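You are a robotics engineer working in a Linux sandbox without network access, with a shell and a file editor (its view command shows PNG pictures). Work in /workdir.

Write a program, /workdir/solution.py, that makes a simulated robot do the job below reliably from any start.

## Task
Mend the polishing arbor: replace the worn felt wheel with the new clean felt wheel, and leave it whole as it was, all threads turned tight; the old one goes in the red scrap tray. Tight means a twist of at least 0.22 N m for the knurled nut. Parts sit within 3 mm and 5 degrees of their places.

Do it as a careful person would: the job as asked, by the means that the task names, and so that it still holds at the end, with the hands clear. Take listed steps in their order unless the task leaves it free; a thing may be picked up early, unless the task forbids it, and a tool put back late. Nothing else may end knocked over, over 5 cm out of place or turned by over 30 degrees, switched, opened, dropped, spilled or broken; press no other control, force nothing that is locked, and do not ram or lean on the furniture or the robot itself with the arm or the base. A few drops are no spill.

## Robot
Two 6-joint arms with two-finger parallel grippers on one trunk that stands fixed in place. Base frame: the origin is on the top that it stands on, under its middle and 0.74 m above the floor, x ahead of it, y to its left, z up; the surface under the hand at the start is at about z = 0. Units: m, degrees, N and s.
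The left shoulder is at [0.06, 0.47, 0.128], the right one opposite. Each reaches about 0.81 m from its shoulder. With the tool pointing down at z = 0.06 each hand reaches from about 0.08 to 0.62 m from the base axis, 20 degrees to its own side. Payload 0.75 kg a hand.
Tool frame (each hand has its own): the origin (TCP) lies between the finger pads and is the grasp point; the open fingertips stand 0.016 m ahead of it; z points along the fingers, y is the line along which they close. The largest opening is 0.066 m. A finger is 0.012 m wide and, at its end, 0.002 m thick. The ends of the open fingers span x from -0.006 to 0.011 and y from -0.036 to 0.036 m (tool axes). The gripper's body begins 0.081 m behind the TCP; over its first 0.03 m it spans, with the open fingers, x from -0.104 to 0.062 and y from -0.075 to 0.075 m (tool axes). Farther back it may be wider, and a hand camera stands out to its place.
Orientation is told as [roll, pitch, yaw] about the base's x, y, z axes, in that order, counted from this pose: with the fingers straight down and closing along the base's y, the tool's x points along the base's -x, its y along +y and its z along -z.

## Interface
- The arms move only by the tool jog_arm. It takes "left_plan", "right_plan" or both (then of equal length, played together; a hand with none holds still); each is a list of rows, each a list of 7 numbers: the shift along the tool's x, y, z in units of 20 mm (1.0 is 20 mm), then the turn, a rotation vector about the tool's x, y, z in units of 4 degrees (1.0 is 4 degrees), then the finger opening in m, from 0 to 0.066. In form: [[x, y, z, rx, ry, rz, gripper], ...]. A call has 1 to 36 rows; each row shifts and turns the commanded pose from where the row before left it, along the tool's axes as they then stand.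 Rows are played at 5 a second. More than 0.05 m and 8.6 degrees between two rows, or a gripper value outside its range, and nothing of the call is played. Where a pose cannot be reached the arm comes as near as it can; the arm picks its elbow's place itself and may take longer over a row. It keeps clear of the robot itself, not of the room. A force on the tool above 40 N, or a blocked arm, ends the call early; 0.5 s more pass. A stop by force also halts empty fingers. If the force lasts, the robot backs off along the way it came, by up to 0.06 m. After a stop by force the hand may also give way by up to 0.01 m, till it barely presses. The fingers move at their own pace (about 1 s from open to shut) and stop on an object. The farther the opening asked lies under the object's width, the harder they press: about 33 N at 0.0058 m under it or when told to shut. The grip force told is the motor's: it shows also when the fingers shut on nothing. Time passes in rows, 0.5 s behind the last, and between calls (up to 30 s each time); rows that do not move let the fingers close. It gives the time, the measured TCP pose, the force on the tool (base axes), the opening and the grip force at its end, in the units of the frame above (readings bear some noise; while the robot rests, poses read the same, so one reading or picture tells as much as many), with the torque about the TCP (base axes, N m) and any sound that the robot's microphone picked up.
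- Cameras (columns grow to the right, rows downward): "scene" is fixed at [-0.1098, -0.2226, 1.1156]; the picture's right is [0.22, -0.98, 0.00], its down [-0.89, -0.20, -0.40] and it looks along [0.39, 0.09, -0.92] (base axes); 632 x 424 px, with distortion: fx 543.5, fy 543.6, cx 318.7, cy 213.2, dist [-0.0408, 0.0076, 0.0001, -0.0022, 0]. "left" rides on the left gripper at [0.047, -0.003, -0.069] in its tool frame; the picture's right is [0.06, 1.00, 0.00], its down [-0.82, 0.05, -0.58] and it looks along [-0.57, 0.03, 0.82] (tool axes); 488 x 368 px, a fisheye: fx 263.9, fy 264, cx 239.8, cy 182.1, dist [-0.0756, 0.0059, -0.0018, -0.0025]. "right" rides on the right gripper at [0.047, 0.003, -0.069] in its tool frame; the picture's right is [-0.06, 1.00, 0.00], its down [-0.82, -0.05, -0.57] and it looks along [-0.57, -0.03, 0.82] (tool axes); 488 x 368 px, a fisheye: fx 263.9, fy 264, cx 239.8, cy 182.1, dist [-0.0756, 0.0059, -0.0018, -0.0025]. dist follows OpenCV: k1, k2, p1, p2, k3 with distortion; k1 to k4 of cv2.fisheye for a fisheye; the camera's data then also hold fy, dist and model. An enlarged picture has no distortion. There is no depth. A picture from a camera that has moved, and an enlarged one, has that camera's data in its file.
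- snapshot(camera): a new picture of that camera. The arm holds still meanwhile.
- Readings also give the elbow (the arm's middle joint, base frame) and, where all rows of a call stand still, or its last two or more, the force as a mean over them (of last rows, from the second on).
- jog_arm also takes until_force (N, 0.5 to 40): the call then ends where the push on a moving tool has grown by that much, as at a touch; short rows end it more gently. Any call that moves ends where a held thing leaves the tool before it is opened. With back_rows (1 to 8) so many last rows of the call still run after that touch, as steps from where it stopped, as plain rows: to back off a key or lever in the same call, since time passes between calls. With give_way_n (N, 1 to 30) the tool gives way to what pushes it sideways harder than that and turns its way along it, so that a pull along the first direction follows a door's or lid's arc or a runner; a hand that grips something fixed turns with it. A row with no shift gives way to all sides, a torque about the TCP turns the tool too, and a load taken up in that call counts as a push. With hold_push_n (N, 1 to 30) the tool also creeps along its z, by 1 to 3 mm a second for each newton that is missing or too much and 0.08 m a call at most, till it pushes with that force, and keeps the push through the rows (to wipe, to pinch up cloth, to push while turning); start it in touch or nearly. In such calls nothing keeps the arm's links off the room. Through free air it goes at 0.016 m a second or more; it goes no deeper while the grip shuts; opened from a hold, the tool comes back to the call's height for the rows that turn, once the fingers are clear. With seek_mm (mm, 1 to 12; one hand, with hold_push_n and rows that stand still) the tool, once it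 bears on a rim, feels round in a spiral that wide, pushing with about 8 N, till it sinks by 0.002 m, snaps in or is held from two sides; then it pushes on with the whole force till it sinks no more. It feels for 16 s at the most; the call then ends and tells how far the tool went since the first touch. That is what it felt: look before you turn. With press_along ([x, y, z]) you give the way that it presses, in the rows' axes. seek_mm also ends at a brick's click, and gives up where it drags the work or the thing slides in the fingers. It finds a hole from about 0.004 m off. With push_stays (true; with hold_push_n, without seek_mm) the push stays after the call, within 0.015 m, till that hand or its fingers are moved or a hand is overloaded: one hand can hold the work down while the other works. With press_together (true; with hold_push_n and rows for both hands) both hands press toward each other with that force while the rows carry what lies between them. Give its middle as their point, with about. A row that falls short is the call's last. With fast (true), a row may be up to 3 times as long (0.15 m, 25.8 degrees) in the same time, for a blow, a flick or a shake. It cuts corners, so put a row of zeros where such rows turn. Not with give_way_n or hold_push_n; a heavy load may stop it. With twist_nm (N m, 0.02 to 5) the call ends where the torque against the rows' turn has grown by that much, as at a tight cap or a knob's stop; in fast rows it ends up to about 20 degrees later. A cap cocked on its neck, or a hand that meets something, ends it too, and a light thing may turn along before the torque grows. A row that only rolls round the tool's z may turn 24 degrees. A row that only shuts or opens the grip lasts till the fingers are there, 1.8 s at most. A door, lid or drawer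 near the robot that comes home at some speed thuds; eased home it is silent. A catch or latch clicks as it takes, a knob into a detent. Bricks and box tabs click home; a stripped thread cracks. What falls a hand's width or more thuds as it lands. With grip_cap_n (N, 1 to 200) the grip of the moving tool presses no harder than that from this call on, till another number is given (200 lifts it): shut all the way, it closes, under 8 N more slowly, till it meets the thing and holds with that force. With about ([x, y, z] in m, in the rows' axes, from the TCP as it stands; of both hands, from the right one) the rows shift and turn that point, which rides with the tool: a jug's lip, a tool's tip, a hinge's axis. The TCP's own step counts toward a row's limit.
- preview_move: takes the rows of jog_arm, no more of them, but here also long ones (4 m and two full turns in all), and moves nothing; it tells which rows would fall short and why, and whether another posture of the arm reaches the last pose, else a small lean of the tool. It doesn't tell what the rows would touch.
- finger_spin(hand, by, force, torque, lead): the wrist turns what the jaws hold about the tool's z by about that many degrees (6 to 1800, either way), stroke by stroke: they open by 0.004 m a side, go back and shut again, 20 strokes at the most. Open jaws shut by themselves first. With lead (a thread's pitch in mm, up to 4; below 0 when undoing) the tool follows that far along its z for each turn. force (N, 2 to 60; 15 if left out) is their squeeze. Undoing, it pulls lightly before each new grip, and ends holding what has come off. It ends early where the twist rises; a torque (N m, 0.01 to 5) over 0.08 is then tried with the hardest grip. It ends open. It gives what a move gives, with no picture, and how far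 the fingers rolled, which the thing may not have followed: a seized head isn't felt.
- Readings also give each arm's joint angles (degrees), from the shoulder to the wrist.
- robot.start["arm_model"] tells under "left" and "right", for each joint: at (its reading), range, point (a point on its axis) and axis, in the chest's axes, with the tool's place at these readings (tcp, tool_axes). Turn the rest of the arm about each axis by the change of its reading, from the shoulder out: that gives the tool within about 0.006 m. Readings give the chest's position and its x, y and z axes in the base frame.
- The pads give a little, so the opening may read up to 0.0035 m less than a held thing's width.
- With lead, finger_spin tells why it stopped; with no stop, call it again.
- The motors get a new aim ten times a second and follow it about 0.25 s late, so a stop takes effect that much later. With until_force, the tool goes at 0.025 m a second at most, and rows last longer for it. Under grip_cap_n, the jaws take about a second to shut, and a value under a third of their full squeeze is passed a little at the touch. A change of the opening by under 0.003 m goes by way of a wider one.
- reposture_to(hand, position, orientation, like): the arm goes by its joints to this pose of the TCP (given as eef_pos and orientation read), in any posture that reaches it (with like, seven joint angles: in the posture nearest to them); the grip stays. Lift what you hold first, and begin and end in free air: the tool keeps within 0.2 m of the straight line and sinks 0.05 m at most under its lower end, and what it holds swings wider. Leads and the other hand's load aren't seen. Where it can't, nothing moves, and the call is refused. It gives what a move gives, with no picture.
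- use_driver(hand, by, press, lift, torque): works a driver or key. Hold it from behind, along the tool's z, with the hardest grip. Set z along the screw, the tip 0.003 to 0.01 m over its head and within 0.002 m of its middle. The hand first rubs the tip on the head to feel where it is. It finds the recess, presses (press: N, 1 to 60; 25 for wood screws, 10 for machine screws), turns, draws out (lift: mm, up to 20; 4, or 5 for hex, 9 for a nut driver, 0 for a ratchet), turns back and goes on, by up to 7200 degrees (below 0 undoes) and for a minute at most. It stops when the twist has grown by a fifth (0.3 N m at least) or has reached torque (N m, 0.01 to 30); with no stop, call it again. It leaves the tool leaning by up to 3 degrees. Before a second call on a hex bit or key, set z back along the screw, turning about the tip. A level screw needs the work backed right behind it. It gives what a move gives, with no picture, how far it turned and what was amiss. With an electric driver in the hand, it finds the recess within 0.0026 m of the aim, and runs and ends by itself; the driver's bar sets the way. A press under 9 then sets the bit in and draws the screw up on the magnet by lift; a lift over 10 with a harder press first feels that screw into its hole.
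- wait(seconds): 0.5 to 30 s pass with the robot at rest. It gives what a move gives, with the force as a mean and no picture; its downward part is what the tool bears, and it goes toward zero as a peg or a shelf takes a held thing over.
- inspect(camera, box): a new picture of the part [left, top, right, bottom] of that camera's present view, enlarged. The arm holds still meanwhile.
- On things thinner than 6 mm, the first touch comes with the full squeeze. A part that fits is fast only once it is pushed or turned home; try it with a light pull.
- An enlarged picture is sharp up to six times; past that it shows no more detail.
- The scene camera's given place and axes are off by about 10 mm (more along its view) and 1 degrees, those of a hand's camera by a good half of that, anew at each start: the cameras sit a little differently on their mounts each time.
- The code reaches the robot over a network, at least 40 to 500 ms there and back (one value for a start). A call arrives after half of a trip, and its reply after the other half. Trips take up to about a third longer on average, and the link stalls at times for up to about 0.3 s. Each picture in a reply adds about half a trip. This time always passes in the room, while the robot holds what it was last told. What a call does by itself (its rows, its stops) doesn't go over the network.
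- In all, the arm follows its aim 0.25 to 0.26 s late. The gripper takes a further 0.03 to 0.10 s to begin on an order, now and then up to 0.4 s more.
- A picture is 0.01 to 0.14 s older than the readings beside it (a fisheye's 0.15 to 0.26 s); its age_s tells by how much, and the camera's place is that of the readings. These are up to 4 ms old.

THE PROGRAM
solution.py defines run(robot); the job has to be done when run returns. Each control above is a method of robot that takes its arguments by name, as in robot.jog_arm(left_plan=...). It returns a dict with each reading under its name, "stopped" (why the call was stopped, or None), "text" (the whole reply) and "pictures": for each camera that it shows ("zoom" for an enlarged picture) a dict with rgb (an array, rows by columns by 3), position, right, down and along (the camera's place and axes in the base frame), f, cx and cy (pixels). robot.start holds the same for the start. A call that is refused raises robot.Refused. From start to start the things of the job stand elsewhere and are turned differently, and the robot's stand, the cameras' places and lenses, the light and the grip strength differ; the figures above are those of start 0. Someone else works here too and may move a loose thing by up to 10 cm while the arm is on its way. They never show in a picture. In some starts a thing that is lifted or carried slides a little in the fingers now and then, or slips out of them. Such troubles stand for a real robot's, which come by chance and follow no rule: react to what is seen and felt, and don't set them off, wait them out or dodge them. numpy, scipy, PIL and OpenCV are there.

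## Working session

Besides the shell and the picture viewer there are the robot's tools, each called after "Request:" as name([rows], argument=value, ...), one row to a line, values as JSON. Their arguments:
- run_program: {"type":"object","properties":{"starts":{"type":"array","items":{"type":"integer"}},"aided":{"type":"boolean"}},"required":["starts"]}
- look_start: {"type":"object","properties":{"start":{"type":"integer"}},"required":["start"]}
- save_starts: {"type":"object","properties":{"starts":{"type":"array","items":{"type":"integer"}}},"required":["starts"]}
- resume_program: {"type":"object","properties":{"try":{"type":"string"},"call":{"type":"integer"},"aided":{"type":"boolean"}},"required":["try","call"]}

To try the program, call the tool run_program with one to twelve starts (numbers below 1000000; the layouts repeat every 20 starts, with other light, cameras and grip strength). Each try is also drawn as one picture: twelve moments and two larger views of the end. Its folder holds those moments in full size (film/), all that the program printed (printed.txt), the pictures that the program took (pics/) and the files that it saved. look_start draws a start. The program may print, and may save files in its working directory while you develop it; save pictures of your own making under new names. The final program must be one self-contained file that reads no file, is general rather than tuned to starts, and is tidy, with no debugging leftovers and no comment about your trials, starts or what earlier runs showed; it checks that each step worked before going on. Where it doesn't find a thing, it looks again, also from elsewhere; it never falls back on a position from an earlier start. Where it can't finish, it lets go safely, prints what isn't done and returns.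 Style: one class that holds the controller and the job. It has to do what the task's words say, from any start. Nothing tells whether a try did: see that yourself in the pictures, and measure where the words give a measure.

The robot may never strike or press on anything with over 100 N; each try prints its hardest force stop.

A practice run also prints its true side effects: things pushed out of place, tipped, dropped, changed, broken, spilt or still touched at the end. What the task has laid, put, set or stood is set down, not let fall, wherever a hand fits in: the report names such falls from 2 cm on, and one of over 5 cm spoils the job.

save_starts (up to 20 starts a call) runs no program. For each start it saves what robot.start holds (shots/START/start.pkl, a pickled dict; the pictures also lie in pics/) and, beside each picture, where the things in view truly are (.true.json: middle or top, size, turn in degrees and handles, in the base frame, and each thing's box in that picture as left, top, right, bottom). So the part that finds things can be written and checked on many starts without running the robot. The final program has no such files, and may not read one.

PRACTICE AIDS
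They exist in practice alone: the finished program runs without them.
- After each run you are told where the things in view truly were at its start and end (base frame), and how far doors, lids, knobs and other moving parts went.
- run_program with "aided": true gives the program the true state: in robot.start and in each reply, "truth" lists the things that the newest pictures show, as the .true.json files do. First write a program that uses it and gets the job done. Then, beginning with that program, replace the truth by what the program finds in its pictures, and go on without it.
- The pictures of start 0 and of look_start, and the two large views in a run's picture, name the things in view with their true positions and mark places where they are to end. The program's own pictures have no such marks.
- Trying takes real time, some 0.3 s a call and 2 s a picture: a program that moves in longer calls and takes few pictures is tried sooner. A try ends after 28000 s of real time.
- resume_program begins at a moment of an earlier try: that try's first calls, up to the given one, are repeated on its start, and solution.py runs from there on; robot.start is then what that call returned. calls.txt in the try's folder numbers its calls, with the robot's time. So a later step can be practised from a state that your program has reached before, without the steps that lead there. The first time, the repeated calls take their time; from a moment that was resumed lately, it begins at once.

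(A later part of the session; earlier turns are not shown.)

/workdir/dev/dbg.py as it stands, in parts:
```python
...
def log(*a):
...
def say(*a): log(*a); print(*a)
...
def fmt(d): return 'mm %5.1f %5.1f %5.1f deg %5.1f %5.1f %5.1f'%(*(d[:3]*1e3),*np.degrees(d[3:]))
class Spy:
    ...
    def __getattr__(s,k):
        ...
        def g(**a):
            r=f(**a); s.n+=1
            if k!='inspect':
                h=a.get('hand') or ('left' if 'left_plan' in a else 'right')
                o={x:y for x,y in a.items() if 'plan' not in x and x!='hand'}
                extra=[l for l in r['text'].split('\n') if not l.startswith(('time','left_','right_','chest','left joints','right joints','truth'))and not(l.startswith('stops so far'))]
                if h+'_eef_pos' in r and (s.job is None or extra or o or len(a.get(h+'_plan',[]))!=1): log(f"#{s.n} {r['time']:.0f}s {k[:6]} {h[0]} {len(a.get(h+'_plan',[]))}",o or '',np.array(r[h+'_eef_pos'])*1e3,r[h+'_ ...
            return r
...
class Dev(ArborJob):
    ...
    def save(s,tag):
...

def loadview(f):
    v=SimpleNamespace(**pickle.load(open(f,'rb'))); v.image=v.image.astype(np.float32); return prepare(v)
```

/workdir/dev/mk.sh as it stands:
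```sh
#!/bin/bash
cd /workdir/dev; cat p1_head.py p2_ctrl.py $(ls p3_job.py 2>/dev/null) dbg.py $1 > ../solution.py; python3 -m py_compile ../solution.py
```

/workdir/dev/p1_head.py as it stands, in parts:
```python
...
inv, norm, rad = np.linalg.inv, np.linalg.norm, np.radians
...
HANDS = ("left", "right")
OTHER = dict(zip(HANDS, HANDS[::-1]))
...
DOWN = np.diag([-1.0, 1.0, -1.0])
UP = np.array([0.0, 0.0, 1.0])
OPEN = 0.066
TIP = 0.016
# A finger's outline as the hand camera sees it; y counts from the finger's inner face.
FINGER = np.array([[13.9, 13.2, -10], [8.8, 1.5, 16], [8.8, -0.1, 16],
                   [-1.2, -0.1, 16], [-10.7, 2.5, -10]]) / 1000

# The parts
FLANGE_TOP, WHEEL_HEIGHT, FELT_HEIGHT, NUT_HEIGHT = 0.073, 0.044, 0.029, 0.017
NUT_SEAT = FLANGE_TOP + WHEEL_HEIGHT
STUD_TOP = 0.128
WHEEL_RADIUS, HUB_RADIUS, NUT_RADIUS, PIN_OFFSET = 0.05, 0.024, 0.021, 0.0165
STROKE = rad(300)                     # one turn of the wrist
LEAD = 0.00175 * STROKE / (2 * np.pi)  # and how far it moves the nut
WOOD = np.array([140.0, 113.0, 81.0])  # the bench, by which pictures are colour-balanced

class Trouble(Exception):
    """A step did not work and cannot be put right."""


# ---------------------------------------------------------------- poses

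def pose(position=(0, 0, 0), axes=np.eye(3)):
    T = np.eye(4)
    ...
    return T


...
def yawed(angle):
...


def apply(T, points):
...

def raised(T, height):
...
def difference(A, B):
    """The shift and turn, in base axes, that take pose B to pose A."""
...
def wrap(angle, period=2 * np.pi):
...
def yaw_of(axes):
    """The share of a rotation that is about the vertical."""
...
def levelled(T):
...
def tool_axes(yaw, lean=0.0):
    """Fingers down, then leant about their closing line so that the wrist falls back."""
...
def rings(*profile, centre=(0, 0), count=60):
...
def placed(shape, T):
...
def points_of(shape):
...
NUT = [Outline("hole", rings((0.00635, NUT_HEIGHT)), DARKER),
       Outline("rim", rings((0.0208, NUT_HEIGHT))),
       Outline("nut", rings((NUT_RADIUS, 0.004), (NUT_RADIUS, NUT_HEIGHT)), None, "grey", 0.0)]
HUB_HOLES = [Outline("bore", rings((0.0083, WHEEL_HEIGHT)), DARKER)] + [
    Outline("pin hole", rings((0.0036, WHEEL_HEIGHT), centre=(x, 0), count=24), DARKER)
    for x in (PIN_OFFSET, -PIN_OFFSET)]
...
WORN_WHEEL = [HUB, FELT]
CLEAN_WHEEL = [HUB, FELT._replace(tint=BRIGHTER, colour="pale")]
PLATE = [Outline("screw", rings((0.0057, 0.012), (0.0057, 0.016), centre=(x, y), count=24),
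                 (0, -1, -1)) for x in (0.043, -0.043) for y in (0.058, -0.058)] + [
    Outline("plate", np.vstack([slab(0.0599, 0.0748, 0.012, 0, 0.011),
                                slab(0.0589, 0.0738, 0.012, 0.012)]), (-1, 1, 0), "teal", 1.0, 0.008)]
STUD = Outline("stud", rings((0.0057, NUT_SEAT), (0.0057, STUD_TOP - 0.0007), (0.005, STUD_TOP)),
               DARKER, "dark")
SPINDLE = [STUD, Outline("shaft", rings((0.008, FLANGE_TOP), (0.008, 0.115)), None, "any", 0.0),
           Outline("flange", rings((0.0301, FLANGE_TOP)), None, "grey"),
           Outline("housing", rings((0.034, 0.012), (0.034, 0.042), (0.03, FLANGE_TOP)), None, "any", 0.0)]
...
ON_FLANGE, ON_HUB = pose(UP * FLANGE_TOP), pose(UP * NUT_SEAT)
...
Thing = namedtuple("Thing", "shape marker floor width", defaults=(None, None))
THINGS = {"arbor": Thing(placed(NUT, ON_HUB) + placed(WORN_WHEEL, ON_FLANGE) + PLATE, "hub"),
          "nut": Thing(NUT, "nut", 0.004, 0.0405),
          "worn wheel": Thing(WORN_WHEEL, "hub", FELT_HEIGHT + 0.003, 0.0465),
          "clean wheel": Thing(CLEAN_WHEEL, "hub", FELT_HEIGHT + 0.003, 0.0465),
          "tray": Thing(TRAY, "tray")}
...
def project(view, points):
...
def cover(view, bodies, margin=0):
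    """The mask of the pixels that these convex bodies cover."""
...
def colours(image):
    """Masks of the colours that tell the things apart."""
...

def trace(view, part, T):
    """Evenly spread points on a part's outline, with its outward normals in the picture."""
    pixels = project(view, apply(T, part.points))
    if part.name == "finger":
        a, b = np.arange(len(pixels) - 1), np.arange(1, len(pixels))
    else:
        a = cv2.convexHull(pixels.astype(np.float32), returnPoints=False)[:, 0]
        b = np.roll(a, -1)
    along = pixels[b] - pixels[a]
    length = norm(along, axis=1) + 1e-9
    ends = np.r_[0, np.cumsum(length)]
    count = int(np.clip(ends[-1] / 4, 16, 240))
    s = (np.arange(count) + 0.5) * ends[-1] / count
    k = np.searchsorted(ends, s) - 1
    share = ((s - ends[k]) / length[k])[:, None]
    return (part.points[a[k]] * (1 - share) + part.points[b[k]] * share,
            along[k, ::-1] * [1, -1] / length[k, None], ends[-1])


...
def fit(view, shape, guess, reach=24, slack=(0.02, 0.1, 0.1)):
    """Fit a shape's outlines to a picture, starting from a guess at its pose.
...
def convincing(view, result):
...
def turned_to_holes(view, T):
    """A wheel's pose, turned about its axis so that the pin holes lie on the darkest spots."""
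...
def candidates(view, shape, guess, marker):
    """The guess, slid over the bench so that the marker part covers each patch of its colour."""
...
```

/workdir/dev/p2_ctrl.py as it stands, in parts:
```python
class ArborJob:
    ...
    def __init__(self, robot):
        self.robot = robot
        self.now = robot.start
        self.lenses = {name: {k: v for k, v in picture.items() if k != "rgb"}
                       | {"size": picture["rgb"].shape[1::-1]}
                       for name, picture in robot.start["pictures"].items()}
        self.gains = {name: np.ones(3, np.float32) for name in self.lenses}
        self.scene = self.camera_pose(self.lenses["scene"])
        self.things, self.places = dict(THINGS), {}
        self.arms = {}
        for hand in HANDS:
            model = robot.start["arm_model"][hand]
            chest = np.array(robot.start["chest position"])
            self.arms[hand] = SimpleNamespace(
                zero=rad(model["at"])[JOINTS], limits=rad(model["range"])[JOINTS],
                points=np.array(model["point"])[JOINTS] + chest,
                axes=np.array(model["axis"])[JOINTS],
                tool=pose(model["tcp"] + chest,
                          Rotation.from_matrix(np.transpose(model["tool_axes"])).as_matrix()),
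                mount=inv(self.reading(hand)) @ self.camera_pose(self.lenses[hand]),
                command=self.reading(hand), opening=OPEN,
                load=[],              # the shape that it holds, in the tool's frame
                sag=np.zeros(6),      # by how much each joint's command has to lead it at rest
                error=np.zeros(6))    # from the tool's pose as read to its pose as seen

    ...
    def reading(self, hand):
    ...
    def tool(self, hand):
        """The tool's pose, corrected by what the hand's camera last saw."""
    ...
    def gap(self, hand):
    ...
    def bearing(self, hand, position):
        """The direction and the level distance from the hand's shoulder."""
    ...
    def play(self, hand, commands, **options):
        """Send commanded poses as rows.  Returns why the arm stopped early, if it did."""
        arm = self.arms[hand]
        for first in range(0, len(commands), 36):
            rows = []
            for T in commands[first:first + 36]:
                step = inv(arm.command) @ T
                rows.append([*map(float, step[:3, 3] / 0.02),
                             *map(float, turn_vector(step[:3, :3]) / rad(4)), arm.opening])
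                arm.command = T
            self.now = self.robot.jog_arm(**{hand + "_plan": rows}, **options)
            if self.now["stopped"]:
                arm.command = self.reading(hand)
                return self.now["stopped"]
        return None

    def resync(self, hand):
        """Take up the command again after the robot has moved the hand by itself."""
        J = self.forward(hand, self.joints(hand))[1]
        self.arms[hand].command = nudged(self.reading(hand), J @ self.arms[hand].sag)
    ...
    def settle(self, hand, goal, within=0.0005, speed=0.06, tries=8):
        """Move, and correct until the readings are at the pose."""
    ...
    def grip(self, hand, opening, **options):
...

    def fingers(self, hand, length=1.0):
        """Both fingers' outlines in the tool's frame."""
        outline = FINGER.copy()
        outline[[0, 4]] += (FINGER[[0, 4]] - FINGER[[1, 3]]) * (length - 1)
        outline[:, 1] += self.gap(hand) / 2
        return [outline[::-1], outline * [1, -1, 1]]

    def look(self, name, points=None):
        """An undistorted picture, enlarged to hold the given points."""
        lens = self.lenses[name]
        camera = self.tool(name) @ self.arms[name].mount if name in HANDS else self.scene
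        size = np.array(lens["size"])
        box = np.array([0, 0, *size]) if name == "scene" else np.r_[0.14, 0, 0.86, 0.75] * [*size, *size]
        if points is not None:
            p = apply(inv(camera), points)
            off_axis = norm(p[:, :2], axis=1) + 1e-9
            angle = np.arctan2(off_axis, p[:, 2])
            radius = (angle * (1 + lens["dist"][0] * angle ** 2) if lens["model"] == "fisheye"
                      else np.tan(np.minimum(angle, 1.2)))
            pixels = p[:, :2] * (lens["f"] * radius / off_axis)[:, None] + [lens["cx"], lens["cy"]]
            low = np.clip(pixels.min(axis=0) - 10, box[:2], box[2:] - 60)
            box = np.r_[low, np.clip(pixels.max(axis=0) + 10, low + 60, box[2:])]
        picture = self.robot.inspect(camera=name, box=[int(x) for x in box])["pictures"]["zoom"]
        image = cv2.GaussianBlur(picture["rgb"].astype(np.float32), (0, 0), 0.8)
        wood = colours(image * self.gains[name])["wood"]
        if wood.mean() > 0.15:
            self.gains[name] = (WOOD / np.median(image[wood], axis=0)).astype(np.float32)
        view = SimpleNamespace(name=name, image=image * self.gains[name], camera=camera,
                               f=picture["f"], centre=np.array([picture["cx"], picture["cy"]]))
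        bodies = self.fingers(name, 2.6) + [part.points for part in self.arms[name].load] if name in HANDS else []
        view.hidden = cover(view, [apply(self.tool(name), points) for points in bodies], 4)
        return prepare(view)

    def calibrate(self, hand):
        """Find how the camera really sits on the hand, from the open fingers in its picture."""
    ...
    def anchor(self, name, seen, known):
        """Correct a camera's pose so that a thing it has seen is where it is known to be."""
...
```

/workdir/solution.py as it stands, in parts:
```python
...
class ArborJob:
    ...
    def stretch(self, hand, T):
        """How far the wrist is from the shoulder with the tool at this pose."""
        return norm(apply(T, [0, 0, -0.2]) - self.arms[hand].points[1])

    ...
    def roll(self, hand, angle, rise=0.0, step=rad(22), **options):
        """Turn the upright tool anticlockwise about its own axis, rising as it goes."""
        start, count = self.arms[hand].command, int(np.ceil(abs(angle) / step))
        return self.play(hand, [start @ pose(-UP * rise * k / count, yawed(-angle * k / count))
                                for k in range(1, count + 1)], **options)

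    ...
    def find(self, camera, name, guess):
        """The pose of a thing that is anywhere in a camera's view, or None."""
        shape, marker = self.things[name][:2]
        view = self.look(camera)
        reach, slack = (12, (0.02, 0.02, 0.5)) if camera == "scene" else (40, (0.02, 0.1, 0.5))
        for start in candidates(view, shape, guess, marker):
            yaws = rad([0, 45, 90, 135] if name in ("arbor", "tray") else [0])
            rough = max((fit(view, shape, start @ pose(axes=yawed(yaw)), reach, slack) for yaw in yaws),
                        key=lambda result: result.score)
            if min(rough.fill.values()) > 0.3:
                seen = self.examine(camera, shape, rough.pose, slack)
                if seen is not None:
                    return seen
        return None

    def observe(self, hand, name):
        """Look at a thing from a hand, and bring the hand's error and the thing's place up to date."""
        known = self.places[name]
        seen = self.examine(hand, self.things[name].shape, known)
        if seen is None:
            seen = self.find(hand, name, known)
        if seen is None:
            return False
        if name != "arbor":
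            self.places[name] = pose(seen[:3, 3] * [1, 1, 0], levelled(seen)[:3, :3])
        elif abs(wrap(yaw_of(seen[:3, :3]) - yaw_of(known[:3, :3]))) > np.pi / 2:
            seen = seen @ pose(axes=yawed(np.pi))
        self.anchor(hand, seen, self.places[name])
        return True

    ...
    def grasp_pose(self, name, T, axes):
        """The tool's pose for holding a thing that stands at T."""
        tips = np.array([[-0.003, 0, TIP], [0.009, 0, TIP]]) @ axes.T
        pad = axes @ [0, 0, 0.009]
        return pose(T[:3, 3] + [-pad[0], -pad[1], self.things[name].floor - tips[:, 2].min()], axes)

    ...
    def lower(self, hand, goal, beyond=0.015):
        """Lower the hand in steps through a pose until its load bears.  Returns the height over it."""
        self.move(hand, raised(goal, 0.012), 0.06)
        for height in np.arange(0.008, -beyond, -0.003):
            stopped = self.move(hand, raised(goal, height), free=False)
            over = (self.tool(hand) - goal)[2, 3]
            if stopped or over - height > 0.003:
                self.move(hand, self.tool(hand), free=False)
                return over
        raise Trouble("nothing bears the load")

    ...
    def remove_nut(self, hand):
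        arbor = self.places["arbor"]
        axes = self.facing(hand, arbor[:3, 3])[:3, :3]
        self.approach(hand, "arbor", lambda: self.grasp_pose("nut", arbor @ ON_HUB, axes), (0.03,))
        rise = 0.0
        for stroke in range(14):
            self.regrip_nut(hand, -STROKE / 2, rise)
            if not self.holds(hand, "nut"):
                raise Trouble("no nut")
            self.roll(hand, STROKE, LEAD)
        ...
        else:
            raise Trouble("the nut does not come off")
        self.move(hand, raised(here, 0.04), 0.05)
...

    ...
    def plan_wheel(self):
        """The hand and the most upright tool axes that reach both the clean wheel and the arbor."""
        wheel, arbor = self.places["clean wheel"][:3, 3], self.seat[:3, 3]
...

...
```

Request:
run_program(starts=[0], aided=true)

```text
start 0: the program ran to its end; ended at 256 s after 183 calls; force stops 0; side effects: none; picture: runs/016_start0/film.png
truly, at the start (base frame, m): clean felt wheel middle [0.128, 0.16, 0.022], turned -9.0 degrees; knurled nut middle [0.305, 0.12, 0.126], turned -90.0 degrees; worn felt wheel middle [0.305, 0.12, 0.095], turned -90.0 degrees; felt scrap top [0.31, -0.11, 0.004], turned -93.0 degrees; leaflet middle [0.537, 0.221, 0.133], turned -86.0 degrees
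truly, at the end (base frame, m): clean felt wheel middle [0.128, 0.16, 0.022], turned -9.0 degrees; knurled nut middle [0.305, 0.12, 0.126], turned -45.0 degrees; worn felt wheel middle [0.305, 0.12, 0.095], turned -90.0 degrees; felt scrap top [0.31, -0.11, 0.004], turned -93.0 degrees; leaflet middle [0.537, 0.221, 0.133], turned -86.0 degrees; red scrap tray middle [0.31, -0.11, 0.015], turned -93.0 degrees
.5  -0.2 148.4] roll 74 F -22.1 M 0.02 g 0.0398
pull 1 3 nut ([0.304, 0.12, 0.14], -157.0, 0) tool [ -1.1  -1.1 152.8] roll 148 F -5.9 M 0.0 g 0.0398
above nut ([0.305, 0.122, 0.139], -155.0, 1) tool [  0.1   0.1 151.8] roll 149 F 2.7 M -0.01 g 0.0398
down 0 nut ([0.305, 0.12, 0.136], -154.0, 0) tool [ -0.5   0.2 148.4] roll 149 F 4.4 M -0.01 g 0.0398
down -0.003 nut ([0.305, 0.12, 0.136], -154.0, 0) tool [ -0.5   0.2 148.4] roll 149 F 9.0 M -0.03 g 0.0402
down -0.006 nut ([0.305, 0.12, 0.136], -154.0, 0) tool [ -0.5   0.2 148.4] roll 149 F 15.6 M 0.05 g 0.0402
down -0.009 nut ([0.305, 0.12, 0.136], -154.0, 0) tool [ -0.5   0.3 148.2] roll 150 F 18.7 M 0.03 g 0.0402
cw 0 nut ([0.305, 0.12, 0.135], 132.0, 0) tool [ -0.2   0.3 148. ] roll 75 F 13.6 M 0.05 g 0.0402
cw 1 nut ([0.305, 0.12, 0.135], 57.0, 0) tool [ -0.2  -0.  147.3] roll 0 F 13.2 M 0.05 g 0.0402
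cw 2 nut ([0.305, 0.12, 0.135], -19.0, 0) tool [ -0.6  -0.1 146.8] roll -75 F 14.5 M 0.09 g 0.0402
cw 3 nut ([0.305, 0.12, 0.134], -94.0, 0) tool [ -0.6   0.2 146.2] roll -150 F 13.9 M 0.03 g 0.0402
pull nut ([0.305, 0.12, 0.134], -94.0, 0) tool [ -1.    0.2 147. ] roll -150 F -22.8 M 0.0 g 0.0402
on 0 None nut ([0.305, 0.12, 0.133], -33.0, 0) tool [  0.5  -0.  144.5] roll -150 F 0.6 M 0.06 g 0.0401
on 1 None nut ([0.305, 0.12, 0.131], 27.0, 0) tool [ -0.7   0.3 142.4] roll -150 F 0.3 M 0.05 g 0.0401
on 2 None nut ([0.305, 0.12, 0.13], 87.0, 0) tool [ -0.8  -0.  140.9] roll -150 F 3.4 M 0.08 g 0.0403
on 3 None nut ([0.305, 0.12, 0.128], 148.0, 0) tool [ -0.4  -0.1 140. ] roll -150 F -1.9 M 0.03 g 0.0402
on 4 None nut ([0.305, 0.12, 0.127], -153.0, 0) tool [ -0.5   0.3 137.7] roll -150 F -0.2 M 0.08 g 0.0402
on 5 stopped in row 15 (left hand): the torque grew by the amount asked; the commanded pose is now the measured one nut ([0.305, 0.12, 0.126], -38.0, 0) tool [ -0.4   0.1 137. ] roll -96 F -0.3 M -0.31 g 0.0403
tight nut ([0.305, 0.12, 0.126], -38.0, 0) tool [ -0.4   0.1 137. ] roll -96 F 0.7 M -0.06 g 0.0403
tight nut ([0.305, 0.12, 0.126], -38.0, 0) tool [ -0.4   0.1 137. ] roll -96 F -0.3 M 0.27 g 0.0403
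tight nut ([0.305, 0.12, 0.126], -40.0, 0) tool [ -0.4   0.1 137. ] roll -98 F -0.1 M 0.37 g 0.0403
tight nut ([0.305, 0.12, 0.126], -42.0, 0) tool [ -0.4   0.1 137. ] roll -100 F 0.2 M 0.43 g 0.0403
tight nut ([0.305, 0.12, 0.126], -43.0, 0) tool [ -0.4   0.1 137. ] roll -101 F -0.4 M 0.44 g 0.0403
tight nut ([0.305, 0.12, 0.126], -45.0, 0) tool [ -0.4   0.1 137. ] roll -103 F 1.9 M 0.48 g 0.0403
```

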